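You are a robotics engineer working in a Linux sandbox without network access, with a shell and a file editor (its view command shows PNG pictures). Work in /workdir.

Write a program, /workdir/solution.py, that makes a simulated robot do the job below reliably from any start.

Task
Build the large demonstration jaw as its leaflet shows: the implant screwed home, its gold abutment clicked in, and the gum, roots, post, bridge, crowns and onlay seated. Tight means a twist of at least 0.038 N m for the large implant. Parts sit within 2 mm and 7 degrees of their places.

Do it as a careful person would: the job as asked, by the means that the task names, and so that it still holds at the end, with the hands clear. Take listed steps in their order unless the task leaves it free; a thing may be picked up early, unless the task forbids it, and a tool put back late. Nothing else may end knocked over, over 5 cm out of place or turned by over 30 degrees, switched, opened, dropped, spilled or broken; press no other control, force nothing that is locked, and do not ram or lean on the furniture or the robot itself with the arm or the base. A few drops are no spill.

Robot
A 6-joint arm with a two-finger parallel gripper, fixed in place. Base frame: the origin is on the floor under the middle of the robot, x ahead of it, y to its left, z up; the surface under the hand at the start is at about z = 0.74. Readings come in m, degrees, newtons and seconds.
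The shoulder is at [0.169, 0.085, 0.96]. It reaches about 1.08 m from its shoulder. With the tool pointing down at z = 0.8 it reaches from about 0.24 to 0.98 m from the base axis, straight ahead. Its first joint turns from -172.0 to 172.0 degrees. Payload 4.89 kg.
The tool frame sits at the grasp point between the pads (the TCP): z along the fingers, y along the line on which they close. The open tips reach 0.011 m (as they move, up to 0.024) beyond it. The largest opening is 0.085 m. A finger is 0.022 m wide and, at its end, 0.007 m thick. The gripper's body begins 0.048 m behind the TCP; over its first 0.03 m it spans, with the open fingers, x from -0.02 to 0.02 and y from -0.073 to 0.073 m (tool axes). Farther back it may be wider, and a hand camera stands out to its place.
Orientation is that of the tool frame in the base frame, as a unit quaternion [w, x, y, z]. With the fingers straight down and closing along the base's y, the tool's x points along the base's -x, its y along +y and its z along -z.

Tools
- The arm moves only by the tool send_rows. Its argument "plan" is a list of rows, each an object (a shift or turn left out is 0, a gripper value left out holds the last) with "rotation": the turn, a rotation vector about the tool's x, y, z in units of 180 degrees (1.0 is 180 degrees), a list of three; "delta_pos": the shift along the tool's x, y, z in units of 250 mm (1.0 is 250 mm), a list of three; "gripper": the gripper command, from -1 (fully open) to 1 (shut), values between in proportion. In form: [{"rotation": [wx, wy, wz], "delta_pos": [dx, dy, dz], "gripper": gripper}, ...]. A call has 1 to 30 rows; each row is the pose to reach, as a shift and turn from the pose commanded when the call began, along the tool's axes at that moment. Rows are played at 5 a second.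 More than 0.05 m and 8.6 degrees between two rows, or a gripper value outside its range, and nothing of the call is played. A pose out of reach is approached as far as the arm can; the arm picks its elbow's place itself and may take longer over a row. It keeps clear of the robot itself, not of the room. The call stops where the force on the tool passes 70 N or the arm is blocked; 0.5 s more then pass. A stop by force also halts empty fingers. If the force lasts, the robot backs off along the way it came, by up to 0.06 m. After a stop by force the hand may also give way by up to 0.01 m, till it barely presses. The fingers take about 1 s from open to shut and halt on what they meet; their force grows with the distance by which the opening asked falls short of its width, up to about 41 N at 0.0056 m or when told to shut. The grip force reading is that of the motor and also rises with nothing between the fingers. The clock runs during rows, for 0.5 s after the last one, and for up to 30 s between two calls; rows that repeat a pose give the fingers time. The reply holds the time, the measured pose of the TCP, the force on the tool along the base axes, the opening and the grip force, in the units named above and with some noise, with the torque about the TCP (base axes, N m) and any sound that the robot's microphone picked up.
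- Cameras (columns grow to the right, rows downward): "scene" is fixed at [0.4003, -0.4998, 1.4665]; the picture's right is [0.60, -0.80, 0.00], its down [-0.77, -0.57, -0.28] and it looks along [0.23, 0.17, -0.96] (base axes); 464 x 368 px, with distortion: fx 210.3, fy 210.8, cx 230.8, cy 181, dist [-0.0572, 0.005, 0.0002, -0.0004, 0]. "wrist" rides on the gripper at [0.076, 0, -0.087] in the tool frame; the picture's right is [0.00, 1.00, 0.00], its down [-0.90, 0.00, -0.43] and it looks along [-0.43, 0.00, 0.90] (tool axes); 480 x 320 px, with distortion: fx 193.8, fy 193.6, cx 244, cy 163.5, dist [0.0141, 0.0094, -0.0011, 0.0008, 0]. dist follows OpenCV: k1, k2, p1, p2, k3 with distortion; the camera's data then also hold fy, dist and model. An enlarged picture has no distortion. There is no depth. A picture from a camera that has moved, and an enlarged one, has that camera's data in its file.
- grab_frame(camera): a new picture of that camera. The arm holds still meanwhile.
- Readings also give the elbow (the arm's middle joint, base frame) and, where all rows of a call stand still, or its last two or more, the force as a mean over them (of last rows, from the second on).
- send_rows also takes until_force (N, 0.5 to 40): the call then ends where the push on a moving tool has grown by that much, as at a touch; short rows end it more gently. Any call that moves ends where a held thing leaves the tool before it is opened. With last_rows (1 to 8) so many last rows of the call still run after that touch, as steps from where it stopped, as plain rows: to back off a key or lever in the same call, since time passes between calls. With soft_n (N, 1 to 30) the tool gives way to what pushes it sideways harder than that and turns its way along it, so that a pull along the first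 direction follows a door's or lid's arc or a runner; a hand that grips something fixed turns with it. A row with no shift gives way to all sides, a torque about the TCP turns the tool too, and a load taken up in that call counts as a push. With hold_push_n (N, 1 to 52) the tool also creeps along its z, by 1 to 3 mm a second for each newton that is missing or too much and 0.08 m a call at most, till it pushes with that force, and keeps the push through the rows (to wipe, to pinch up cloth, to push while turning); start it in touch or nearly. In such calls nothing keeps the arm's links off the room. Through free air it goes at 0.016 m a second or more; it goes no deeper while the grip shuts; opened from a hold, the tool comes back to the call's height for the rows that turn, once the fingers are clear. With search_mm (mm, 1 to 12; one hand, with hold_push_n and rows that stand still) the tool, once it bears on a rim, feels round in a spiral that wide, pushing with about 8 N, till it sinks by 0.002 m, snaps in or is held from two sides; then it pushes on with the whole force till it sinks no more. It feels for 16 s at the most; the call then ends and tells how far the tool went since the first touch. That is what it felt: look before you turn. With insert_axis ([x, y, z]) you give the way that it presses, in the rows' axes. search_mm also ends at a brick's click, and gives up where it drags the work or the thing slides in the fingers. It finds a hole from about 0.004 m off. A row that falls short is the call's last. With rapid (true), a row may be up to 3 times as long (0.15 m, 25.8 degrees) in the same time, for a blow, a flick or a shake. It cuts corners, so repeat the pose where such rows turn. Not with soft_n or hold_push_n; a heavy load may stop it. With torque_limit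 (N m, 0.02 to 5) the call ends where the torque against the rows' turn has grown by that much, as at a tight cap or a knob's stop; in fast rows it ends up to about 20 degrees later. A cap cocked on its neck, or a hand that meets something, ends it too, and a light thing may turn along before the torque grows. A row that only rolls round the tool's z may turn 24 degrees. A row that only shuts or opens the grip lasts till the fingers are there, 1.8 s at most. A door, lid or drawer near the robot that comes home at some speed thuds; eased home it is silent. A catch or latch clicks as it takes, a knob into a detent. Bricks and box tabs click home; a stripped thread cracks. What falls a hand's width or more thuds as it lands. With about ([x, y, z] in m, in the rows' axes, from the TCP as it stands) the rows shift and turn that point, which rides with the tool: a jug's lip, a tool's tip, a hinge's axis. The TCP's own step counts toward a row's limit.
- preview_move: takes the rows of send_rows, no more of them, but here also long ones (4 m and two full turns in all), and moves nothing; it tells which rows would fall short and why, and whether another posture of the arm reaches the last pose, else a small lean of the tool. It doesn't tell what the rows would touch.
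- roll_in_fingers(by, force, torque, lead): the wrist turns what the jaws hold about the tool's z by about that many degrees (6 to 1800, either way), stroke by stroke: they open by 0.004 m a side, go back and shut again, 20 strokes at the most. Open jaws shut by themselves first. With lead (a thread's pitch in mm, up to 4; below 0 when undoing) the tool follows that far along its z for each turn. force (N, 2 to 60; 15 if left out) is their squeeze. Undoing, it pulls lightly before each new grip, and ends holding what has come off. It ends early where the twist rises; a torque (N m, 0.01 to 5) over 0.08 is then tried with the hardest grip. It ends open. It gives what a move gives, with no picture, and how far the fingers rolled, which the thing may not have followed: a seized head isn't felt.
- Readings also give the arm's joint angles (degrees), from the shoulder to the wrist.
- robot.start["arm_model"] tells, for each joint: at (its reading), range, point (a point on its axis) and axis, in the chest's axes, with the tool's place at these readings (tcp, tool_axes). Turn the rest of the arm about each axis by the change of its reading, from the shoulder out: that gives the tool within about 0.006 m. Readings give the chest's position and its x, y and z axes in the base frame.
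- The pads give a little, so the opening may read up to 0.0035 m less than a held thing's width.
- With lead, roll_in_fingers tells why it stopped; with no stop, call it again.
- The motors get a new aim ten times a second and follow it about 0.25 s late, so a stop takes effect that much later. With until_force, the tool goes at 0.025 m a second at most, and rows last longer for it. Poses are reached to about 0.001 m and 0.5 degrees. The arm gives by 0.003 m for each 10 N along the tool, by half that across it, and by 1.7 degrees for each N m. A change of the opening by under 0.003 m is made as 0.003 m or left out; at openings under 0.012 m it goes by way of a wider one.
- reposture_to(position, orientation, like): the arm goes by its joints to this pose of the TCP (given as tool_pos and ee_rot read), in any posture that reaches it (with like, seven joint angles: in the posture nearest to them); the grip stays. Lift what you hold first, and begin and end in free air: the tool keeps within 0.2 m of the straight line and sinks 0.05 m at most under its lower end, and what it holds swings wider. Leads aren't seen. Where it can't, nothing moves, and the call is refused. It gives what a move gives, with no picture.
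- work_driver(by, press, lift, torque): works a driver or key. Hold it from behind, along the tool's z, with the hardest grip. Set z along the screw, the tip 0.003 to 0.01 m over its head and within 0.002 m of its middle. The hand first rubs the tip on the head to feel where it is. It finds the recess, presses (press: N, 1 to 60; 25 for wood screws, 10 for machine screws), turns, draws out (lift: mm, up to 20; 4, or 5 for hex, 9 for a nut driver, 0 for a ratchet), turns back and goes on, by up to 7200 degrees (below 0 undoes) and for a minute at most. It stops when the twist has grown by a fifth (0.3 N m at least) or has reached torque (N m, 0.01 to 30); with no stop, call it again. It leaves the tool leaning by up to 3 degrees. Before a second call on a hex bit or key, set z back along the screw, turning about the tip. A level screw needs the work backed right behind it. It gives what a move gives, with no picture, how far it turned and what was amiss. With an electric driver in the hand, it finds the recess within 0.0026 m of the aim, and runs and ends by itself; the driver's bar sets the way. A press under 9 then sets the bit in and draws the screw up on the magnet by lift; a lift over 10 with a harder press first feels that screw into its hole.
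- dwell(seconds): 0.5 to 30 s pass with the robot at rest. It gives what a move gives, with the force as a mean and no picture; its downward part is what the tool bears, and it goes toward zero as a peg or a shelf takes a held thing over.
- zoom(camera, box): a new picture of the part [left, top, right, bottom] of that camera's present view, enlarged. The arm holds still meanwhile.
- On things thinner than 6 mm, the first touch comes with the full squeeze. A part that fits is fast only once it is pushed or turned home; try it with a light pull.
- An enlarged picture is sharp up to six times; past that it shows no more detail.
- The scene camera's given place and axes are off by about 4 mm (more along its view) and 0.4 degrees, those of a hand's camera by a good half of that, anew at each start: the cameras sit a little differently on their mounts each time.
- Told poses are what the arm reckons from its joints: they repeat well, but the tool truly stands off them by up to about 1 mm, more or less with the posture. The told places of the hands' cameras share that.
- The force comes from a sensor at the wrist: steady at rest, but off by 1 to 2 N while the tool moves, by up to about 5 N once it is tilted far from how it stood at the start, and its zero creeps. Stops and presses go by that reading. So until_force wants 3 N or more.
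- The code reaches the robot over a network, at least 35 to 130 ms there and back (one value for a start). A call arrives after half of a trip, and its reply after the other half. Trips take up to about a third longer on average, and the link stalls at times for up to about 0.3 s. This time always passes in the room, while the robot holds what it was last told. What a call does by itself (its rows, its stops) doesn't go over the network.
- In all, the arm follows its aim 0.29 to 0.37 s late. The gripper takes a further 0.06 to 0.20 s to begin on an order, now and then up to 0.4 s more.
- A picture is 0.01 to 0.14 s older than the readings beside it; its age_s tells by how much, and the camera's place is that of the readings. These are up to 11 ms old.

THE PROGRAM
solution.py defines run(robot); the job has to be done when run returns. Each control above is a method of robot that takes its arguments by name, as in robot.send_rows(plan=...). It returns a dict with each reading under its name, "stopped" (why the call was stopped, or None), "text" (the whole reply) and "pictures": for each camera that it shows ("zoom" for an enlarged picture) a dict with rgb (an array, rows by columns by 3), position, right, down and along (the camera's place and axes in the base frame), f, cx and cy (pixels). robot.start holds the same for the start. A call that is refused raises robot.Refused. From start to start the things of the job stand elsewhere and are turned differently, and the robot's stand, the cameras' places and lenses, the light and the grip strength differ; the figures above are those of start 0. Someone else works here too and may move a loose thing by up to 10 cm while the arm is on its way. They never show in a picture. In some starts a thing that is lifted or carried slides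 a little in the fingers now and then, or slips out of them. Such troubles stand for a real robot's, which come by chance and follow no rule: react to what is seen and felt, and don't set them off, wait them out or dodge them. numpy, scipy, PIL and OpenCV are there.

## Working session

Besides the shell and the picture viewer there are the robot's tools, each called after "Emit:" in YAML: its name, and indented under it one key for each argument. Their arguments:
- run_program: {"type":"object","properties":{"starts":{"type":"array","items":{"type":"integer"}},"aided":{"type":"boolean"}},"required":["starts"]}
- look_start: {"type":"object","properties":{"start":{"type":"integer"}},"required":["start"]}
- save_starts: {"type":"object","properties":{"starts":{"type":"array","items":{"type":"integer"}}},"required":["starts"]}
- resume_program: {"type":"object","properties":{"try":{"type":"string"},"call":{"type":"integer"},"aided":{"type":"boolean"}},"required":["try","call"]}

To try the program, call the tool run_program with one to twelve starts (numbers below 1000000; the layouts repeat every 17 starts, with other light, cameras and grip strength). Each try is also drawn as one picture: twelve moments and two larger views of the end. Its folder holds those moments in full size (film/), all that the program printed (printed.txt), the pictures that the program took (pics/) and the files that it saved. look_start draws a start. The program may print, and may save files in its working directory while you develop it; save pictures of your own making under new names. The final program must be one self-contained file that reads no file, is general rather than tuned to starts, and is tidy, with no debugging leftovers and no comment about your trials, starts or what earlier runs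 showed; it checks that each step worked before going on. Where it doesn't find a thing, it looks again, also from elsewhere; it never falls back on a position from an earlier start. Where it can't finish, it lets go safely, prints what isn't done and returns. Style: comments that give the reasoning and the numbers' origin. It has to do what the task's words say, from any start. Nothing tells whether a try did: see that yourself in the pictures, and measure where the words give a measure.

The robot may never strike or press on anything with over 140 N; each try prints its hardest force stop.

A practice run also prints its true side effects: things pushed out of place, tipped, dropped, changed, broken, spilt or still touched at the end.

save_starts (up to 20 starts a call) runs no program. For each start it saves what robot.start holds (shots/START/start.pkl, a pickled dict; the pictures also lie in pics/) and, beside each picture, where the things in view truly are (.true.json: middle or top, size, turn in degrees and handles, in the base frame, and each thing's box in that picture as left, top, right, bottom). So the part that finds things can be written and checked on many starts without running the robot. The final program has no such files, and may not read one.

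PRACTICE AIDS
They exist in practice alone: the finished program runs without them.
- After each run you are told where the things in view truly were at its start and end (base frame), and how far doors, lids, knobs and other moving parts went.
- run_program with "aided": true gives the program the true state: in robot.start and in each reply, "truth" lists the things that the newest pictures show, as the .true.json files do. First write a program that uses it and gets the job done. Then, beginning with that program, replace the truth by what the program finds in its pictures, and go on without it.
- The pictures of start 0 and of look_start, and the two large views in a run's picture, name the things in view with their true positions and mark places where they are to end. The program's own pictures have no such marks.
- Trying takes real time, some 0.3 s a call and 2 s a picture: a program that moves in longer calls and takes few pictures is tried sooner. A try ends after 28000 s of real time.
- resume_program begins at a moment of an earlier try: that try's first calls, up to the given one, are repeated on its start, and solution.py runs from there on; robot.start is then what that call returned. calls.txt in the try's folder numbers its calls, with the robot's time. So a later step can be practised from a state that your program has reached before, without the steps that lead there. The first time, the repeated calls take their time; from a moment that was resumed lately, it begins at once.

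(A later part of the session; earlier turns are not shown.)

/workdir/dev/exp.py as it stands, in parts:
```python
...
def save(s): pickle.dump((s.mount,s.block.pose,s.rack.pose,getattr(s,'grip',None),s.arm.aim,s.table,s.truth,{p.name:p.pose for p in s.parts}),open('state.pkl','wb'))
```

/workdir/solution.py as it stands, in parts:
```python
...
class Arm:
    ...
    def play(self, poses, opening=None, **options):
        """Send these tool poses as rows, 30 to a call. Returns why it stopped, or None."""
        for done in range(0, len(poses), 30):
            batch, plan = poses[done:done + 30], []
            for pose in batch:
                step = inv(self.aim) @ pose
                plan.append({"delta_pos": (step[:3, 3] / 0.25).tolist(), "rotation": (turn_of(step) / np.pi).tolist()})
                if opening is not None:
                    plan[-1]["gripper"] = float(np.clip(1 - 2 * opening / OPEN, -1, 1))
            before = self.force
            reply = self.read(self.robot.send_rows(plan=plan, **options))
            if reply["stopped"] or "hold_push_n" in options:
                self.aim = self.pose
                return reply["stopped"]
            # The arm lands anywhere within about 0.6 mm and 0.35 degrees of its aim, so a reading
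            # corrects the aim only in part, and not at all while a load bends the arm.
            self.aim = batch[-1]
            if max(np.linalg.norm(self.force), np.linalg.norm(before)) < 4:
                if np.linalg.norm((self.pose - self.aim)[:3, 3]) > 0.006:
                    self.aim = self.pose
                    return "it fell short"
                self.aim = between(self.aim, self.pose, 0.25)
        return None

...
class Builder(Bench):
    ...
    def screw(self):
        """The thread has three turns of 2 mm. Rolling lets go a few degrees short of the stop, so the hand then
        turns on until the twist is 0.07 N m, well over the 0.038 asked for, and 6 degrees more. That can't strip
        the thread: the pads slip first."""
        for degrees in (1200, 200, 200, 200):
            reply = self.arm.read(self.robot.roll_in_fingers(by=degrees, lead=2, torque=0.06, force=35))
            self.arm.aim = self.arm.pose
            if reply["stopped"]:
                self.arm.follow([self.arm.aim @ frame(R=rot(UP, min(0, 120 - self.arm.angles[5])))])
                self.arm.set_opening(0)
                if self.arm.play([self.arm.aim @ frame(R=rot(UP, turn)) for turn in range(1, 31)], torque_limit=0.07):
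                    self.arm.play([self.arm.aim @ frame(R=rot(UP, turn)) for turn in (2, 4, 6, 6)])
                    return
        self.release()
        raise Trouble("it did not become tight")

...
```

Emit:
run_program:
  starts: [155,156,157,158,159,160,161,162,163,164]

```text
start 155: the program ran to its end; ended at 943 s after 539 calls; force stops 0; side effects: none; picture: runs/062_start155/film.png
truly, at the start (base frame, m): demonstration jaw block middle [0.33, 0.675, 0.769], turned -49.0 degrees; gum strip middle [0.401, 0.764, 0.745], turned -42.0 degrees; hollow canine root middle [0.217, 0.771, 0.763], turned -131.0 degrees; premolar root middle [0.554, 0.69, 0.769], turned 92.0 degrees; molar root middle [0.254, 0.902, 0.769], turned -119.0 degrees; drilled molar middle [0.331, 0.896, 0.769], turned -163.0 degrees; core post middle [0.161, 0.716, 0.776], turned -45.0 degrees; molar onlay middle [0.36, 0.517, 0.779], turned -45.0 degrees; large bridge middle [0.089, 0.857, 0.753], turned 115.0 degrees; large pointed crown middle [0.206, 0.585, 0.756], turned -41.0 degrees; large implant crown middle [0.499, 0.781, 0.753], turned -17.0 degrees; large implant middle [0.438, 0.746, 0.753], turned 152.0 degrees; implant abutment middle [0.294, 0.583, 0.779], turned -45.0 degrees; root rack middle [0.244, 0.633, 0.758], turned -45.0 degrees
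truly, at the end (base frame, m): demonstration jaw block middle [0.329, 0.675, 0.769], turned -49.0 degrees; gum strip middle [0.329, 0.675, 0.797], turned -48.0 degrees; drilled molar middle [0.374, 0.623, 0.79], turned -48.0 degrees; molar onlay middle [0.374, 0.623, 0.823], turned -49.0 degrees; large bridge middle [0.336, 0.667, 0.82], turned -48.0 degrees; large pointed crown middle [0.283, 0.728, 0.822], turned -48.0 degrees; large implant crown middle [0.299, 0.71, 0.821], turned -49.0 degrees; root rack middle [0.244, 0.633, 0.758], turned -45.0 degrees; address label middle [0.153, 1.009, 0.815], turned -45.0 degrees; demonstration jaw leaflet middle [0.494, 0.99, 0.873], turned -47.0 degrees; label feeder middle [0.177, 1.033, 0.777], turned -45.0 degrees; blue mailer right inner wall middle [0.012, 0.95, 0.741], turned to 0.0 degrees (shut 90.0, open 0.0)
truly, parts that move: blue mailer right front ear turns from 90 (shut) to 0 (open) degrees: -0 at the start, -0 to -0 on the way, -0 at the end; blue mailer right inner wall turns from 90 (shut) to 0 (open) degrees: 0 at the start, 0 to 0 on the way, 0 at the end; blue mailer right wall top turns from 90 (shut) to 0 (open) degrees: 0 at the start, 0 to 0 on the way, 0 at the end
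The jaw is built.

start 156: the program ran to its end; ended at 857 s after 461 calls; force stops 0; side effects: none; picture: runs/062_start156/film.png
truly, at the start (base frame, m): demonstration jaw block middle [0.494, -0.52, 0.769], turned -94.0 degrees; gum strip middle [0.585, -0.525, 0.745], turned -90.0 degrees; hollow canine root middle [0.303, -0.54, 0.763], turned 174.0 degrees; premolar root middle [0.468, -0.702, 0.769], turned 140.0 degrees; molar root middle [0.304, -0.491, 0.769], turned 176.0 degrees; drilled molar middle [0.48, -0.275, 0.769], turned 10.0 degrees; core post middle [0.379, -0.404, 0.776], turned -91.0 degrees; molar onlay middle [0.371, -0.685, 0.779], turned -91.0 degrees; large bridge middle [0.544, -0.341, 0.753], turned 175.0 degrees; large pointed crown middle [0.545, -0.697, 0.756], turned 67.0 degrees; large implant crown middle [0.651, -0.625, 0.753], turned 101.0 degrees; large implant middle [0.299, -0.675, 0.747], turned 67.0 degrees; implant abutment middle [0.374, -0.591, 0.779], turned -91.0 degrees; address label middle [0.572, -0.195, 0.815], turned -90.0 degrees; blue mailer right inner wall middle [0.43, -0.137, 0.741], turned to 0.0 degrees (shut 90.0, open 0.0); label feeder middle [0.606, -0.195, 0.777], turned -90.0 degrees
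truly, at the end (base frame, m): demonstration jaw block middle [0.494, -0.52, 0.769], turned -93.0 degrees; gum strip middle [0.494, -0.52, 0.797], turned -94.0 degrees; hollow canine root middle [0.498, -0.449, 0.784], turned -94.0 degrees; molar onlay middle [0.49, -0.589, 0.823], turned -94.0 degrees; large bridge middle [0.493, -0.529, 0.82], turned -92.0 degrees; large pointed crown middle [0.498, -0.449, 0.822], turned -94.0 degrees; large implant crown middle [0.497, -0.474, 0.821], turned -94.0 degrees; large implant middle [0.497, -0.474, 0.786], turned 89.0 degrees; root rack middle [0.376, -0.521, 0.758], turned -91.0 degrees; blue mailer right inner wall middle [0.43, -0.137, 0.741], turned to 0.0 degrees (shut 90.0, open 0.0); demonstration jaw leaflet middle [0.819, -0.468, 0.873], turned -92.0 degrees; blue mailer right wall top middle [0.43, -0.105, 0.741], turned to 0.0 degrees (shut 90.0, open 0.0); blue mailer right outer wall middle [0.43, -0.073, 0.741], turned to -0.0 degrees (shut 90.0, open 0.0); blue mailer right back ear middle [0.517, -0.066, 0.741], turned to 0.0 degrees (shut 90.0, open 0.0); blue mailer right front ear middle [0.343, -0.066, 0.741], turned to -0.0 degrees (shut 90.0, open 0.0)
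truly, parts that move: blue mailer right inner wall turns from 90 (shut) to 0 (open) degrees: 0 at the start, 0 to 0 on the way, 0 at the end; blue mailer right front ear turns from 90 (shut) to 0 (open) degrees: -0 at the start, -0 to -0 on the way, -0 at the end; blue mailer right outer wall turns from 90 (shut) to 0 (open) degrees: -0 at the start, -0 to -0 on the way, -0 at the end; blue mailer right wall top turns from 90 (shut) to 0 (open) degrees: 0 at the start, 0 to 0 on the way, 0 at the end; blue mailer right back ear turns from 90 (shut) to 0 (open) degrees: 0 at the start, 0 to 0 on the way, 0 at the end
The jaw is built.

start 157: the program ran to its end; ended at 1228 s after 676 calls; force stops 0; side effects: none; picture: runs/062_start157/film.png
truly, at the start (base frame, m): demonstration jaw block middle [0.597, -0.449, 0.769], turned -92.0 degrees; gum strip middle [0.685, -0.475, 0.745], turned -90.0 degrees; hollow canine root middle [0.416, -0.665, 0.763], turned 166.0 degrees; premolar root middle [0.516, -0.501, 0.769], turned -154.0 degrees; molar root middle [0.478, -0.249, 0.769], turned -123.0 degrees; drilled molar middle [0.705, -0.293, 0.769], turned 179.0 degrees; core post middle [0.47, -0.358, 0.776], turned -90.0 degrees; molar onlay middle [0.47, -0.639, 0.779], turned -90.0 degrees; large bridge middle [0.58, -0.273, 0.753], turned 177.0 degrees; large implant crown middle [0.403, -0.564, 0.753], turned -81.0 degrees; large implant middle [0.551, -0.201, 0.747], turned 115.0 degrees; implant abutment middle [0.47, -0.546, 0.779], turned -90.0 degrees; root rack middle [0.47, -0.475, 0.758], turned -90.0 degrees; address label middle [0.672, -0.145, 0.815], turned -90.0 degrees; blue mailer right inner wall middle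 [0.53, -0.087, 0.741], turned to 0.0 degrees (shut 90.0, open 0.0); blue mailer right wall top middle [0.53, -0.055, 0.741], turned to 0.0 degrees (shut 90.0, open 0.0)
truly, at the end (base frame, m): demonstration jaw block middle [0.579, -0.526, 0.769], turned -89.0 degrees; gum strip middle [0.579, -0.526, 0.797], turned -89.0 degrees; hollow canine root middle [0.579, -0.456, 0.784], turned 91.0 degrees; molar onlay middle [0.58, -0.594, 0.823], turned -90.0 degrees; large bridge middle [0.579, -0.535, 0.82], turned -89.0 degrees; large pointed crown middle [0.579, -0.456, 0.822], turned -88.0 degrees; large implant crown middle [0.579, -0.48, 0.821], turned -89.0 degrees; root rack middle [0.47, -0.475, 0.758], turned -90.0 degrees; address label middle [0.672, -0.145, 0.815], turned -90.0 degrees; label feeder middle [0.706, -0.145, 0.777], turned -90.0 degrees; demonstration jaw leaflet middle [0.907, -0.421, 0.873], turned -95.0 degrees; blue mailer right inner wall middle [0.53, -0.087, 0.741], turned to 0.0 degrees (shut 90.0, open 0.0); blue mailer right wall top middle [0.53, -0.055, 0.741], turned to 0.0 degrees (shut 90.0, open 0.0)
truly, parts that move: blue mailer right inner wall turns from 90 (shut) to 0 (open) degrees: 0 at the start, 0 to 0 on the way, 0 at the end; blue mailer right wall top turns from 90 (shut) to 0 (open) degrees: 0 at the start, 0 to 0 on the way, 0 at the end; blue mailer right front ear turns from 90 (shut) to 0 (open) degrees: -0 at the start, -0 to -0 on the way, -0 at the end; blue mailer right outer wall turns from 90 (shut) to 0 (open) degrees: -0 at the start, -0 to -0 on the way, -0 at the end; blue mailer right back ear turns from 90 (shut) to 0 (open) degrees: 0 at the start, 0 to 0 on the way, 0 at the end; blue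 mailer right lid wing turns from 90 (shut) to 0 (open) degrees: 0 at the start, 0 to 0 on the way, 0 at the end
implant: the block has moved
drilled molar: it slipped out of the fingers
onlay: it slipped out of the fingers
The jaw is built.

start 158: the program ran to its end; ended at 900 s after 517 calls; force stops 0; side effects: none; picture: runs/062_start158/film.png
truly, at the start (base frame, m): demonstration jaw block middle [0.588, -0.41, 0.769], turned -95.0 degrees; gum strip middle [0.685, -0.425, 0.745], turned -90.0 degrees; hollow canine root middle [0.514, -0.438, 0.763], turned -88.0 degrees; premolar root middle [0.406, -0.212, 0.769], turned 175.0 degrees; molar root middle [0.454, -0.157, 0.769], turned 90.0 degrees; drilled molar middle [0.734, -0.506, 0.769], turned 126.0 degrees; core post middle [0.47, -0.308, 0.776], turned -90.0 degrees; molar onlay middle [0.47, -0.589, 0.779], turned -90.0 degrees; large bridge middle [0.694, -0.227, 0.753], turned -140.0 degrees; large pointed crown middle [0.624, -0.62, 0.756], turned -160.0 degrees; large implant crown middle [0.41, -0.581, 0.753], turned 171.0 degrees; large implant middle [0.385, -0.302, 0.747], turned -179.0 degrees; implant abutment middle [0.47, -0.496, 0.779], turned -90.0 degrees; root rack middle [0.47, -0.425, 0.758], turned -90.0 degrees
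truly, at the end (base frame, m): demonstration jaw block middle [0.588, -0.41, 0.769], turned -95.0 degrees; gum strip middle [0.588, -0.41, 0.797], turned -95.0 degrees; drilled molar middle [0.583, -0.479, 0.79], turned -95.0 degrees; molar onlay middle [0.583, -0.479, 0.823], turned -95.0 degrees; large bridge middle [0.587, -0.42, 0.82], turned -94.0 degrees; large pointed crown middle [0.594, -0.34, 0.822], turned -94.0 degrees; large implant crown middle [0.592, -0.364, 0.821], turned -95.0 degrees; large implant middle [0.592, -0.364, 0.786], turned 89.0 degrees; root rack middle [0.47, -0.425, 0.758], turned -90.0 degrees; address label middle [0.672, -0.095, 0.815], turned -90.0 degrees; label feeder middle [0.706, -0.095, 0.777], turned -90.0 degrees; blue mailer right inner wall middle [0.53, -0.037, 0.741], turned to 0.0 degrees (shut 90.0, open 0.0); demonstration jaw leaflet middle [0.927, -0.348, 0.873], turned -101.0 degrees; blue mailer right outer wall middle [0.53, 0.027, 0.741], turned to -0.0 degrees (shut 90.0, open 0.0); blue mailer right back ear middle [0.617, 0.034, 0.741], turned to 0.0 degrees (shut 90.0, open 0.0); blue mailer right front ear middle [0.443, 0.034, 0.741], turned to -0.0 degrees (shut 90.0, open 0.0)
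truly, parts that move: blue mailer right outer wall turns from 90 (shut) to 0 (open) degrees: -0 at the start, -0 to -0 on the way, -0 at the end; blue mailer right front ear turns from 90 (shut) to 0 (open) degrees: -0 at the start, -0 to -0 on the way, -0 at the end; blue mailer right wall top turns from 90 (shut) to 0 (open) degrees: 0 at the start, 0 to 0 on the way, 0 at the end; blue mailer right inner wall turns from 90 (shut) to 0 (open) degrees: 0 at the start, 0 to 0 on the way, 0 at the end; blue mailer right back ear turns from 90 (shut) to 0 (open) degrees: 0 at the start, 0 to 0 on the way, 0 at the end; blue mailer front wall turns from 90 (shut) to 0 (open) degrees: 0 at the start, 0 to 0 on the way, 0 at the end; blue mailer right lid wing turns from 90 (shut) to 0 (open) degrees: 0 at the start, 0 to 0 on the way, 0 at the end; blue mailer tuck flap turns from 90 (shut) to 0 (open) degrees: -0 at the start, -0 to -0 on the way, -0 at the end
gum: the arm was stopped on its way (stopped in row 3: the held thing left the tool; the commanded pose is now the measured one)
The jaw is built.

start 159: the program ran to its end; ended at 984 s after 580 calls; force stops 0; side effects: none; picture: runs/062_start159/film.png
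truly, at the start (base frame, m): demonstration jaw block middle [0.63, -0.479, 0.769], turned -96.0 degrees; gum strip middle [0.735, -0.475, 0.745], turned -90.0 degrees; hollow canine root middle [0.574, -0.296, 0.763], turned 84.0 degrees; premolar root middle [0.752, -0.586, 0.769], turned -3.0 degrees; molar root middle [0.74, -0.337, 0.769], turned 19.0 degrees; drilled molar middle [0.635, -0.232, 0.769], turned 155.0 degrees; core post middle [0.51, -0.35, 0.776], turned -90.0 degrees; molar onlay middle [0.512, -0.632, 0.779], turned -90.0 degrees; large bridge middle [0.499, -0.18, 0.753], turned -89.0 degrees; large pointed crown middle [0.831, -0.502, 0.756], turned -120.0 degrees; large implant crown middle [0.796, -0.611, 0.753], turned 90.0 degrees; large implant middle [0.428, -0.339, 0.746], turned -148.0 degrees; implant abutment middle [0.511, -0.538, 0.779], turned -90.0 degrees; address label middle [0.722, -0.145, 0.815], turned -90.0 degrees; label feeder middle [0.756, -0.145, 0.777], turned -90.0 degrees; blue mailer right inner wall middle [0.58, -0.087, 0.741], turned to 0.0 degrees (shut 90.0, open 0.0)
truly, at the end (base frame, m): demonstration jaw block middle [0.629, -0.48, 0.769], turned -96.0 degrees; gum strip middle [0.629, -0.48, 0.797], turned -96.0 degrees; molar onlay middle [0.622, -0.548, 0.823], turned -97.0 degrees; large bridge middle [0.628, -0.489, 0.82], turned -96.0 degrees; large pointed crown middle [0.637, -0.41, 0.822], turned -96.0 degrees; large implant crown middle [0.634, -0.434, 0.821], turned -97.0 degrees; large implant middle [0.634, -0.434, 0.786], turned 105.0 degrees; root rack middle [0.511, -0.467, 0.758], turned -90.0 degrees; address label middle [0.722, -0.145, 0.815], turned -90.0 degrees; label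 feeder middle [0.756, -0.145, 0.777], turned -90.0 degrees; demonstration jaw leaflet middle [0.975, -0.468, 0.873], turned -94.0 degrees
truly, parts that move: blue mailer right inner wall turns from 90 (shut) to 0 (open) degrees: 0 at the start, 0 to 0 on the way, 0 at the end; blue mailer right outer wall turns from 90 (shut) to 0 (open) degrees: -0 at the start, -0 to -0 on the way, -0 at the end; blue mailer right wall top turns from 90 (shut) to 0 (open) degrees: 0 at the start, 0 to 0 on the way, 0 at the end; blue mailer right front ear turns from 90 (shut) to 0 (open) degrees: -0 at the start, -0 to -0 on the way, -0 at the end; blue mailer right back ear turns from 90 (shut) to 0 (open) degrees: 0 at the start, 0 to 0 on the way, 0 at the end; blue mailer right lid wing turns from 90 (shut) to 0 (open) degrees: 0 at the start, 0 to 0 on the way, 0 at the end
pointed crown: the fingers did not close on the pointed crown
The jaw is built.

start 160: the program ran to its end; ended at 840 s after 483 calls; force stops 0; side effects: none; picture: runs/062_start160/film.png
truly, at the start (base frame, m): demonstration jaw block middle [0.576, -0.44, 0.769], turned -88.0 degrees; gum strip middle [0.691, -0.418, 0.745], turned -89.0 degrees; hollow canine root middle [0.771, -0.42, 0.763], turned 167.0 degrees; premolar root middle [0.417, -0.486, 0.769], turned 53.0 degrees; molar root middle [0.415, -0.204, 0.769], turned -129.0 degrees; drilled molar middle [0.492, -0.186, 0.769], turned -152.0 degrees; core post middle [0.487, -0.363, 0.776], turned -91.0 degrees; molar onlay middle [0.481, -0.644, 0.779], turned -91.0 degrees; large bridge middle [0.587, -0.226, 0.753], turned 132.0 degrees; large pointed crown middle [0.757, -0.596, 0.756], turned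 67.0 degrees; large implant crown middle [0.415, -0.667, 0.753], turned -161.0 degrees; large implant middle [0.695, -0.555, 0.747], turned 71.0 degrees; implant abutment middle [0.483, -0.551, 0.779], turned -91.0 degrees; root rack middle [0.485, -0.48, 0.758], turned -91.0 degrees
truly, at the end (base frame, m): demonstration jaw block middle [0.576, -0.44, 0.769], turned -88.0 degrees; gum strip middle [0.575, -0.44, 0.797], turned -88.0 degrees; drilled molar middle [0.577, -0.509, 0.79], turned -89.0 degrees; molar onlay middle [0.578, -0.509, 0.823], turned -90.0 degrees; large bridge middle [0.575, -0.45, 0.82], turned -88.0 degrees; large pointed crown middle [0.573, -0.369, 0.822], turned -88.0 degrees; large implant crown middle [0.575, -0.394, 0.821], turned -88.0 degrees; large implant middle [0.574, -0.394, 0.786], turned 94.0 degrees; root rack middle [0.485, -0.48, 0.758], turned -91.0 degrees; address label middle [0.672, -0.145, 0.815], turned -90.0 degrees; label feeder middle [0.706, -0.145, 0.777], turned -90.0 degrees; blue mailer right inner wall middle [0.53, -0.087, 0.741], turned to 0.0 degrees (shut 90.0, open 0.0); blue mailer right wall top middle [0.53, -0.055, 0.741], turned to 0.0 degrees (shut 90.0, open 0.0); blue mailer right outer wall middle [0.53, -0.023, 0.741], turned to -0.0 degrees (shut 90.0, open 0.0); blue mailer right back ear middle [0.617, -0.016, 0.741], turned to 0.0 degrees (shut 90.0, open 0.0); blue mailer right front ear middle [0.443, -0.016, 0.741], turned to -0.0 degrees (shut 90.0, open 0.0)
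truly, parts that move: blue mailer right front ear turns from 90 (shut) to 0 (open) degrees: -0 at the start, -0 to -0 on the way, -0 at the end; blue mailer front wall turns from 90 (shut) to 0 (open) degrees: 0 at the start, 0 to 0 on the way, 0 at the end; blue mailer right outer wall turns from 90 (shut) to 0 (open) degrees: -0 at the start, -0 to -0 on the way, -0 at the end; blue mailer right inner wall turns from 90 (shut) to 0 (open) degrees: 0 at the start, 0 to 0 on the way, 0 at the end; blue mailer right wall top turns from 90 (shut) to 0 (open) degrees: 0 at the start, 0 to 0 on the way, 0 at the end; blue mailer right back ear turns from 90 (shut) to 0 (open) degrees: 0 at the start, 0 to 0 on the way, 0 at the end; blue mailer right lid wing turns from 90 (shut) to 0 (open) degrees: 0 at the start, 0 to 0 on the way, 0 at the end
The jaw is built.

start 161: the program ran to its end; ended at 889 s after 490 calls; force stops 0; side effects: none; picture: runs/062_start161/film.png
truly, at the start (base frame, m): demonstration jaw block middle [0.692, -0.503, 0.769], turned -88.0 degrees; gum strip middle [0.785, -0.475, 0.745], turned -90.0 degrees; hollow canine root middle [0.615, -0.424, 0.763], turned -117.0 degrees; premolar root middle [0.501, -0.359, 0.769], turned 138.0 degrees; molar root middle [0.767, -0.341, 0.769], turned 177.0 degrees; drilled molar middle [0.678, -0.34, 0.769], turned -163.0 degrees; core post middle [0.57, -0.358, 0.776], turned -90.0 degrees; molar onlay middle [0.57, -0.639, 0.779], turned -90.0 degrees; large bridge middle [0.546, -0.192, 0.753], turned -162.0 degrees; large pointed crown middle [0.508, -0.519, 0.756], turned -79.0 degrees; large implant crown middle [0.773, -0.643, 0.753], turned 95.0 degrees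; large implant middle [0.849, -0.459, 0.747], turned 136.0 degrees; implant abutment middle [0.57, -0.546, 0.779], turned -90.0 degrees; root rack middle [0.57, -0.475, 0.758], turned -90.0 degrees
truly, at the end (base frame, m): demonstration jaw block middle [0.692, -0.503, 0.769], turned -88.0 degrees; gum strip middle [0.692, -0.504, 0.797], turned -88.0 degrees; hollow canine root middle [0.689, -0.433, 0.784], turned 92.0 degrees; molar root middle [0.694, -0.539, 0.79], turned -88.0 degrees; drilled molar middle [0.694, -0.572, 0.79], turned -89.0 degrees; molar onlay middle [0.694, -0.571, 0.823], turned -89.0 degrees; large bridge middle [0.692, -0.512, 0.82], turned -87.0 degrees; large pointed crown middle [0.689, -0.433, 0.822], turned -88.0 degrees; large implant crown middle [0.69, -0.457, 0.821], turned -88.0 degrees; root rack middle [0.57, -0.475, 0.758], turned -90.0 degrees; address label middle [0.772, -0.145, 0.815], turned -90.0 degrees; label feeder middle [0.806, -0.145, 0.777], turned -90.0 degrees; blue mailer right inner wall middle [0.63, -0.087, 0.741], turned to 0.0 degrees (shut 90.0, open 0.0); demonstration jaw leaflet middle [1.024, -0.4, 0.873], turned -82.0 degrees; blue mailer right wall top middle [0.63, -0.055, 0.741], turned to 0.0 degrees (shut 90.0, open 0.0)
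truly, parts that move: blue mailer right front ear turns from 90 (shut) to 0 (open) degrees: -0 at the start, -0 to -0 on the way, -0 at the end; blue mailer right wall top turns from 90 (shut) to 0 (open) degrees: 0 at the start, 0 to 0 on the way, 0 at the end; blue mailer right inner wall turns from 90 (shut) to 0 (open) degrees: 0 at the start, 0 to 0 on the way, 0 at the end; blue mailer right back ear turns from 90 (shut) to 0 (open) degrees: 0 at the start, 0 to 0 on the way, 0 at the end; blue mailer right lid wing turns from 90 (shut) to 0 (open) degrees: 0 at the start, 0 to 0 on the way, 0 at the end; blue mailer right outer wall turns from 90 (shut) to 0 (open) degrees: -0 at the start, -0 to -0 on the way, -0 at the end
The jaw is built.

start 162: the program ran to its end; ended at 824 s after 461 calls; force stops 0; side effects: none; picture: runs/062_start162/film.png
truly, at the start (base frame, m): demonstration jaw block middle [0.673, -0.387, 0.769], turned -84.0 degrees; gum strip middle [0.793, -0.359, 0.745], turned -89.0 degrees; hollow canine root middle [0.688, -0.068, 0.763], turned 10.0 degrees; premolar root middle [0.749, -0.569, 0.769], turned -50.0 degrees; molar root middle [0.511, -0.337, 0.769], turned 167.0 degrees; drilled molar middle [0.517, -0.137, 0.769], turned 143.0 degrees; core post middle [0.57, -0.258, 0.776], turned -90.0 degrees; molar onlay middle [0.57, -0.539, 0.779], turned -90.0 degrees; large bridge middle [0.663, -0.216, 0.753], turned -159.0 degrees; large implant middle [0.761, -0.162, 0.747], turned 141.0 degrees; implant abutment middle [0.57, -0.446, 0.779], turned -90.0 degrees; root rack middle [0.57, -0.375, 0.758], turned -90.0 degrees
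truly, at the end (base frame, m): demonstration jaw block middle [0.673, -0.387, 0.769], turned -84.0 degrees; gum strip middle [0.673, -0.387, 0.797], turned -84.0 degrees; molar onlay middle [0.68, -0.456, 0.823], turned -86.0 degrees; large bridge middle [0.674, -0.397, 0.82], turned -84.0 degrees; large pointed crown middle [0.666, -0.317, 0.822], turned -85.0 degrees; large implant crown middle [0.669, -0.341, 0.821], turned -85.0 degrees; large implant middle [0.668, -0.341, 0.786], turned 99.0 degrees; root rack middle [0.57, -0.375, 0.758], turned -90.0 degrees; address label middle [0.772, -0.045, 0.815], turned -90.0 degrees; label feeder middle [0.806, -0.045, 0.777], turned -90.0 degrees; blue mailer right inner wall middle [0.63, 0.013, 0.741], turned to 0.0 degrees (shut 90.0, open 0.0); demonstration jaw leaflet middle [0.99, -0.352, 0.873], turned -94.0 degrees; blue mailer right wall top middle [0.63, 0.045, 0.741], turned to 0.0 degrees (shut 90.0, open 0.0)
truly, parts that move: blue mailer right front ear turns from 90 (shut) to 0 (open) degrees: -0 at the start, -0 to -0 on the way, -0 at the end; blue mailer right wall top turns from 90 (shut) to 0 (open) degrees: 0 at the start, 0 to 0 on the way, 0 at the end; blue mailer right inner wall turns from 90 (shut) to 0 (open) degrees: 0 at the start, 0 to 0 on the way, 0 at the end; blue mailer right outer wall turns from 90 (shut) to 0 (open) degrees: -0 at the start, -0 to -0 on the way, -0 at the end; blue mailer front wall turns from 90 (shut) to 0 (open) degrees: 0 at the start, 0 to 0 on the way, 0 at the end; blue mailer right back ear turns from 90 (shut) to 0 (open) degrees: 0 at the start, 0 to 0 on the way, 0 at the end; blue mailer right lid wing turns from 90 (shut) to 0 (open) degrees: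 0 at the start, 0 to 0 on the way, 0 at the end; blue mailer lid turns from 90 (shut) to 0 (open) degrees: -0 at the start, -0 to -0 on the way, -0 at the end
The jaw is built.

start 163: the program ran to its end; ended at 862 s after 483 calls; force stops 0; side effects: none; picture: runs/062_start163/film.png
truly, at the start (base frame, m): demonstration jaw block middle [0.609, -0.464, 0.769], turned -88.0 degrees; gum strip middle [0.714, -0.502, 0.745], turned -84.0 degrees; hollow canine root middle [0.609, -0.319, 0.763], turned -25.0 degrees; premolar root middle [0.636, -0.627, 0.769], turned -73.0 degrees; molar root middle [0.8, -0.445, 0.769], turned -11.0 degrees; drilled molar middle [0.442, -0.357, 0.769], turned 60.0 degrees; core post middle [0.51, -0.385, 0.776], turned -89.0 degrees; molar onlay middle [0.514, -0.666, 0.779], turned -89.0 degrees; large bridge middle [0.574, -0.215, 0.753], turned 44.0 degrees; large pointed crown middle [0.58, -0.64, 0.756], turned 135.0 degrees; large implant crown middle [0.713, -0.659, 0.753], turned -9.0 degrees; large implant middle [0.446, -0.6, 0.747], turned 131.0 degrees; implant abutment middle [0.513, -0.573, 0.779], turned -89.0 degrees
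truly, at the end (base frame, m): demonstration jaw block middle [0.609, -0.464, 0.769], turned -88.0 degrees; gum strip middle [0.609, -0.464, 0.797], turned -88.0 degrees; hollow canine root middle [0.606, -0.394, 0.784], turned -88.0 degrees; molar onlay middle [0.612, -0.533, 0.823], turned -89.0 degrees; large bridge middle [0.609, -0.474, 0.82], turned -87.0 degrees; large pointed crown middle [0.606, -0.394, 0.822], turned -86.0 degrees; large implant crown middle [0.608, -0.418, 0.821], turned -88.0 degrees; large implant middle [0.607, -0.418, 0.786], turned 96.0 degrees; root rack middle [0.512, -0.502, 0.758], turned -89.0 degrees; address label middle [0.722, -0.145, 0.815], turned -90.0 degrees; label feeder middle [0.756, -0.145, 0.777], turned -90.0 degrees; blue mailer right inner wall middle [0.58, -0.087, 0.741], turned to 0.0 degrees (shut 90.0, open 0.0); blue mailer right back ear middle [0.667, -0.016, 0.741], turned to 0.0 degrees (shut 90.0, open 0.0); demonstration jaw leaflet middle [0.977, -0.425, 0.873], turned -77.0 degrees
truly, parts that move: blue mailer right front ear turns from 90 (shut) to 0 (open) degrees: -0 at the start, -0 to -0 on the way, -0 at the end; blue mailer right outer wall turns from 90 (shut) to 0 (open) degrees: -0 at the start, -0 to -0 on the way, -0 at the end; blue mailer right wall top turns from 90 (shut) to 0 (open) degrees: 0 at the start, 0 to 0 on the way, 0 at the end; blue mailer right inner wall turns from 90 (shut) to 0 (open) degrees: 0 at the start, 0 to 0 on the way, 0 at the end; blue mailer right back ear turns from 90 (shut) to 0 (open) degrees: 0 at the start, 0 to 0 on the way, 0 at the end; blue mailer right lid wing turns from 90 (shut) to 0 (open) degrees: 0 at the start, 0 to 0 on the way,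 0 at the end
The jaw is built.

start 164: the program ran to its end; ended at 964 s after 510 calls; force stops 0; side effects: none; picture: runs/062_start164/film.png
truly, at the start (base frame, m): demonstration jaw block middle [0.597, -0.416, 0.769], turned -91.0 degrees; gum strip middle [0.697, -0.395, 0.745], turned -87.0 degrees; hollow canine root middle [0.734, -0.421, 0.751], turned 167.0 degrees; premolar root middle [0.413, -0.481, 0.769], turned -177.0 degrees; molar root middle [0.598, -0.192, 0.769], turned 91.0 degrees; drilled molar middle [0.594, -0.244, 0.769], turned 57.0 degrees; core post middle [0.51, -0.232, 0.776], turned -90.0 degrees; molar onlay middle [0.512, -0.514, 0.779], turned -90.0 degrees; large bridge middle [0.668, -0.209, 0.753], turned -84.0 degrees; large pointed crown middle [0.764, -0.437, 0.756], turned 134.0 degrees; large implant crown middle [0.425, -0.307, 0.753], turned 30.0 degrees; large implant middle [0.445, -0.538, 0.747], turned -161.0 degrees; implant abutment middle [0.511, -0.42, 0.779], turned -90.0 degrees
truly, at the end (base frame, m): demonstration jaw block middle [0.597, -0.415, 0.769], turned -91.0 degrees; gum strip middle [0.596, -0.415, 0.797], turned -91.0 degrees; hollow canine root middle [0.598, -0.346, 0.784], turned -91.0 degrees; molar root middle [0.596, -0.451, 0.79], turned -91.0 degrees; drilled molar middle [0.595, -0.484, 0.79], turned -92.0 degrees; molar onlay middle [0.595, -0.484, 0.823], turned -93.0 degrees; large bridge middle [0.596, -0.425, 0.82], turned -91.0 degrees; large pointed crown middle [0.598, -0.345, 0.822], turned -91.0 degrees; large implant crown middle [0.598, -0.369, 0.821], turned -91.0 degrees; large implant middle [0.598, -0.369, 0.786], turned 121.0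 degrees; root rack middle [0.511, -0.35, 0.758], turned -90.0 degrees; address label middle [0.672, -0.045, 0.815], turned -90.0 degrees; label feeder middle [0.706, -0.045, 0.777], turned -90.0 degrees; demonstration jaw leaflet middle [0.914, -0.352, 0.873], turned -95.0 degrees; blue mailer right inner wall middle [0.53, 0.013, 0.741], turned to 0.0 degrees (shut 90.0, open 0.0); blue mailer right wall top middle [0.53, 0.045, 0.741], turned to 0.0 degrees (shut 90.0, open 0.0)
truly, parts that move: blue mailer right inner wall turns from 90 (shut) to 0 (open) degrees: 0 at the start, 0 to 0 on the way, 0 at the end; blue mailer right wall top turns from 90 (shut) to 0 (open) degrees: 0 at the start, 0 to 0 on the way, 0 at the end; blue mailer right back ear turns from 90 (shut) to 0 (open) degrees: 0 at the start, 0 to 0 on the way, 0 at the end; blue mailer right lid wing turns from 90 (shut) to 0 (open) degrees: 0 at the start, 0 to 0 on the way, 0 at the end; blue mailer right front ear turns from 90 (shut) to 0 (open) degrees: -0 at the start, -0 to -0 on the way, -0 at the end
The jaw is built.
```

```bash
cd /workdir; cp solution.py dev/good_062.py.txt; cmp solution.py runs/062_start164/solution.py && echo same-as-run; python - <<'E'
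import numpy as np
from PIL import Image, ImageDraw
# true end values copied from the run's reply: block, gum, onlay, bridge, pointed crown, implant crown
T={155:[(.329,.675,.769,-49),(.329,.675,.797,-48),(.374,.623,.823,-49),(.336,.667,.82,-48),(.283,.728,.822,-48),(.299,.71,.821,-49)],
156:[(.494,-.52,.769,-93),(.494,-.52,.797,-94),(.49,-.589,.823,-94),(.493,-.529,.82,-92),(.498,-.449,.822,-94),(.497,-.474,.821,-94)],
157:[(.579,-.526,.769,-89),(.579,-.526,.797,-89),(.58,-.594,.823,-90),(.579,-.535,.82,-89),(.579,-.456,.822,-88),(.579,-.48,.821,-89)],
158:[(.588,-.41,.769,-95),(.588,-.41,.797,-95),(.583,-.479,.823,-95),(.587,-.42,.82,-94),(.594,-.34,.822,-94),(.592,-.364,.821,-95)],
159:[(.629,-.48,.769,-96),(.629,-.48,.797,-96),(.622,-.548,.823,-97),(.628,-.489,.82,-96),(.637,-.41,.822,-96),(.634,-.434,.821,-97)],
160:[(.576,-.44,.769,-88),(.575,-.44,.797,-88),(.578,-.509,.823,-90),(.575,-.45,.82,-88),(.573,-.369,.822,-88),(.575,-.394,.821,-88)],
161:[(.692,-.503,.769,-88),(.692,-.504,.797,-88),(.694,-.571,.823,-89),(.692,-.512,.82,-87),(.689,-.433,.822,-88),(.69,-.457,.821,-88)],
162:[(.673,-.387,.769,-84),(.673,-.387,.797,-84),(.68,-.456,.823,-86),(.674,-.397,.82,-84),(.666,-.317,.822,-85),(.669,-.341,.821,-85)],
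163:[(.609,-.464,.769,-88),(.609,-.464,.797,-88),(.612,-.533,.823,-89),(.609,-.474,.82,-87),(.606,-.394,.822,-86),(.608,-.418,.821,-88)],
164:[(.597,-.415,.769,-91),(.596,-.415,.797,-91),(.595,-.484,.823,-93),(.596,-.425,.82,-91),(.598,-.345,.822,-91),(.598,-.369,.821,-91)]}
E=[(0,.797),(.0689,.823),(.0092,.820),(-.070,.822),(-.0459,.821)]
for k,(b,*P) in T.items():
    a=np.radians(b[3]); out=[]
    for p,(x,z) in zip(P,E):
        d=np.array([p[0]-b[0]-x*np.cos(a),p[1]-b[1]-x*np.sin(a),p[2]-z]); out.append('%.1fmm/%d°'%(np.linalg.norm(d)*1e3,p[3]-b[3]))
    print(k,*out)
S=Image.new('RGB',(1800,1600))
for i,k in enumerate(range(155,165)):
    c=Image.open(f'/workdir/runs/062_start{k}/film.png').convert('RGB').crop((660,600,1260,1000))
    ImageDraw.Draw(c).text((4,385),str(k),fill=(255,0,0)); S.paste(c,((i%3)*600,(i//3)*400))
S.save('/workdir/dev/ends062.png')
E
for k in 155 157 158 159; do echo $k; awk '{print $4}' runs/062_start$k/calls.txt | tr '\n' ' ' | sed 's/send_rows/m/g; s/zoom/z/g; s/roll_in_fingers/R/g; s/ //g' | fold -w 100; echo; done
```

```text
same-as-run
155 0.0mm/1° 0.2mm/0° 1.4mm/1° 0.2mm/1° 0.4mm/0°
156 0.0mm/-1° 0.4mm/-1° 0.6mm/1° 1.1mm/-1° 0.6mm/-1°
157 0.0mm/0° 0.9mm/-1° 0.3mm/0° 1.2mm/1° 0.8mm/0°
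158 0.0mm/0° 1.1mm/0° 0.9mm/1° 0.3mm/1° 0.3mm/0°
159 0.0mm/0° 0.6mm/-1° 0.2mm/0° 0.8mm/0° 0.4mm/-1°
160 1.0mm/0° 0.4mm/-2° 1.5mm/0° 1.2mm/0° 0.6mm/0°
161 1.0mm/0° 0.9mm/-1° 0.4mm/1° 0.6mm/0° 0.4mm/0°
162 0.0mm/0° 0.5mm/-2° 0.9mm/0° 0.5mm/-1° 0.9mm/-1°
163 0.0mm/0° 0.6mm/-1° 0.9mm/1° 0.6mm/2° 0.6mm/0°
164 1.0mm/0° 0.8mm/-2° 1.2mm/0° 0.2mm/0° 0.2mm/0°
155
zzmzzmzzmzzmzzmzzmzzmzzmzzmzzmzzmzzmzzmzmzmzmzmmmmmzmzmzmzmmzmmmmmmzzmmzmmmzmzmzmzmmmmmmzzmmmzRRmmmm
mmmzmzmzmzmzmzmmzmmmmmmzmzmmzmmmzmzmzmmzmzmzmmzmmmmmmzzmmzmmmzmzmzmzmzmzmzmmmmmmzzmmzmmmzmzmzmzmzmmz
mmmzmmmmmmmzzmmzmmmmmzmzmzmmzmmmmmmzzmmzmmmzmzmzmzmzmzmmzmmmmmmmzzmmzmmmmzmzmzmmzmmmmmmzzmmzmmmzmzmz
mzmzmzmmzmmmmmmzzmmzmmmzmzmzmzmzmzmmzmmmmmmzzmmmzmmmmmmmmmzmzmzmzmzmzmmzmmmmmmzzmmzmmmzmzmzmzmzmzmmz
mmmmmmzmmmmmmzmzmzmmzmmmmmmzzmmzmmmzmzmzmzmzmzmmzmmmmmmmzmmmmmmmzmzmzmmzmmmmmmzzmmzmmmzmzmzmzmzmzmmz
mmmmmmzzmmzmmmzmzmzmzmzmzmzmzmzmzmzmzmm
157
zzmzzmzzmzzmzzmzzmzzmzzmzzmzzmzzmzzmzzmzmzmzmzmmmmmzzzmmzzmzzmzzmzzmzzmzzmzzmzzmzzmzzmzzmzzmzmzmzmzm
mmmmzmzmzmzmmzmmmmmmzmmmmmzmzmzmmzmmmmmmzzmmzmmmzmzmzmzmmmmmmzzmmmzRRmmmmmmmzmzmzmzmzmzmmzmmmmmmzmzm
mzmmmzmzmzmzmzmzmmzmmmmmmzzmmzmmmzmzmzmzmzmzmmzmmmmmmzzmmzmmmzmzmzmzmzmzmmzmmmmmmzzmmzmmmzmzmzmzmzmz
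mmzmmmmmmmzzmzzmzzmzzmzzmzzmzzmzzmzzmzzmzzmzzmzmzmzmmzmmmmmmzmmmmmmzmzmzmmzmmmmmmzzmmzmmmmzmzmzmmzmm
mmmmzzmmzmmmzmzmzmzmzmzmmzmmmmmmzzmmzmmmzmzmzmzmzmzmmzmmmmmmzzmmzmmmmzmzmzmzmzmzmmzmmmmmmzzmmzmmmzmz
mzmzmzmzmzmmmmmmzmmmmmmzmzmzmzmmmmmmzzmmzmmmzmzmzmzmzmzmmzmmmmmmzzmmzmmmzmzmzmzmzmzmmzmmmmmmmzzmzzmz
zmzzmzzmzzmzzmzzmzzmzzmzzmzzmzmzmzmmzmmmmmmzzmmzmmmzmzmzmzmzmzmzmzmzmzmzmzmm
158
zzmzzmzzmzzmzzmzzmzzmzzmzzmzzmzzmzzmzzmzmzmzmzmmmmmzmmzmzmzmmzmmmmmmzmmmmmmzmzmzmmzmmmmmmzzmmmzmmmzm
zmzmzmmmmmmzzmmmzRRmmmmmmmzmzmzmzmzmzmmzmmmmmmmmzzmzzmzzmzzmzzmzzmzzmzzmzzmzzmzzmzzmzmzmzmmzmmmmmmzm
zmmzmmmzmzmzmzmzmzmmzmmmmmmmzzmmzmmmzmzmzmzmzmzmzmmmmmmzzmmzmmmzmzmzmzmzmzmmzmmmmmmzzmmzmmmzmzmzmzmz
mzmmzmmmmmmmzzmmzmmmzmzmzmzmzmzmmzmmmmmmzzmmzmmmzmzmzmzmzmzmmzmmmmmmzzmmmzmmmmmmmzmzmzmzmzmzmzmmmmmm
zzmmzmmmzmzmzmzmzmzmmzmmmmmmzzmmzmmmzmzmzmzmzmzmmzmmmmmmzzmmzmmmzmzmzmzmzmzmmzmmmmmmzzmmzmmmzmzmzmzm
zmzmzmzmzmzmzmzmm
159
zzmzzmzzmzzmzzmzzmzzmzzmzzmzzmzzmzzmzzmzmzmzmzmmmmmzmmzmzmzmmzmmmmmmmzmmmmmmzmzmzmmzmmmmmmzzmmzmmmzm
zmzmzmmmmmmzzmmmzRRmmmmmmmzmzmzmzmzmzmzmzmzmzmmmmmmzzmmzmmmzmzmzmmzmmmmmmzmzmmzmmmzmzmzmzmzmzmmzmmmm
mmzzmmzmmmzmzmzmzmzmzmzmmmmmmzzmmzmmmzmzmzmzmzmzmmzmmmmmmzzmmzmmmzmzmzmzmzmzmmzmmmmmmzzmmzmmmzmzmzmz
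mzmzmmzmmmmmmzzmmzmmmzmzmzmzmzmzmmzmmmmmmzzmmzmmmmmzmzmzmzmzmzmmzmmmmmmzzmmzmmmzmzmzmzmzmzmzmmmmmmmz
zmzzmzzmzzmzzmzzmzzmzzmzzmzzmzzmzzmzmzmzmmzmmmmmmzmmmmmmzmzmzmmzmmmmmmzzmmzmmmzmzmzmzmzmzmmzmmmmmmzm
mmmmmzmzmzmmzmmmmmmzzmmzmmmzmzmzmzmzmzmmzmmmmmmzzmmzmmmzmzmzmzmzmzmzmzmzmzmzmzmm
```

View /workdir/dev/ends062.png

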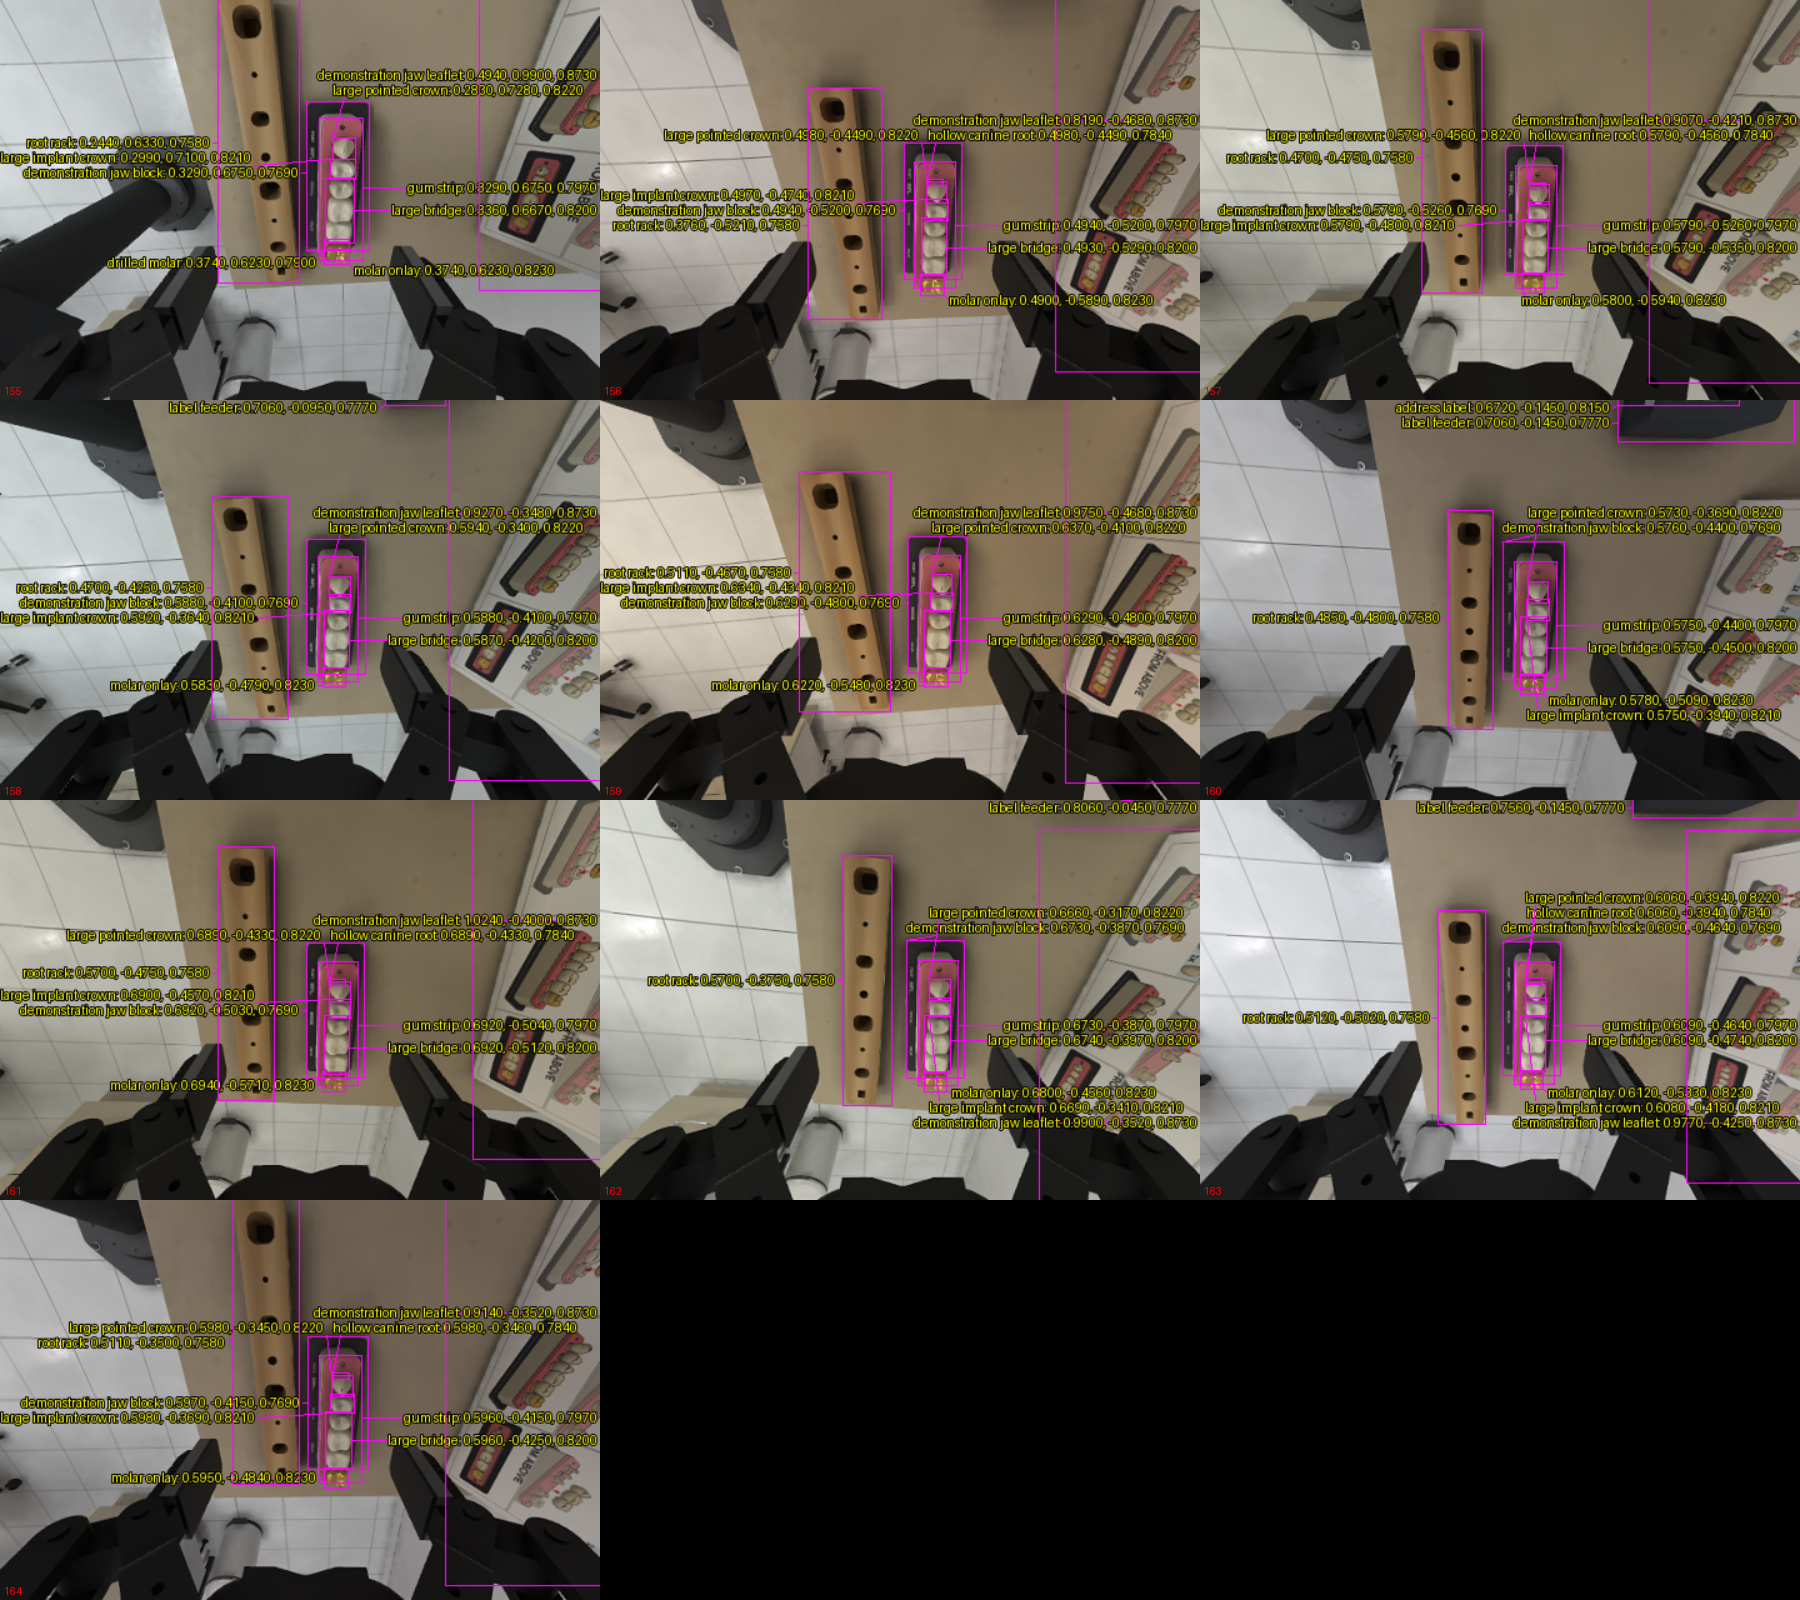

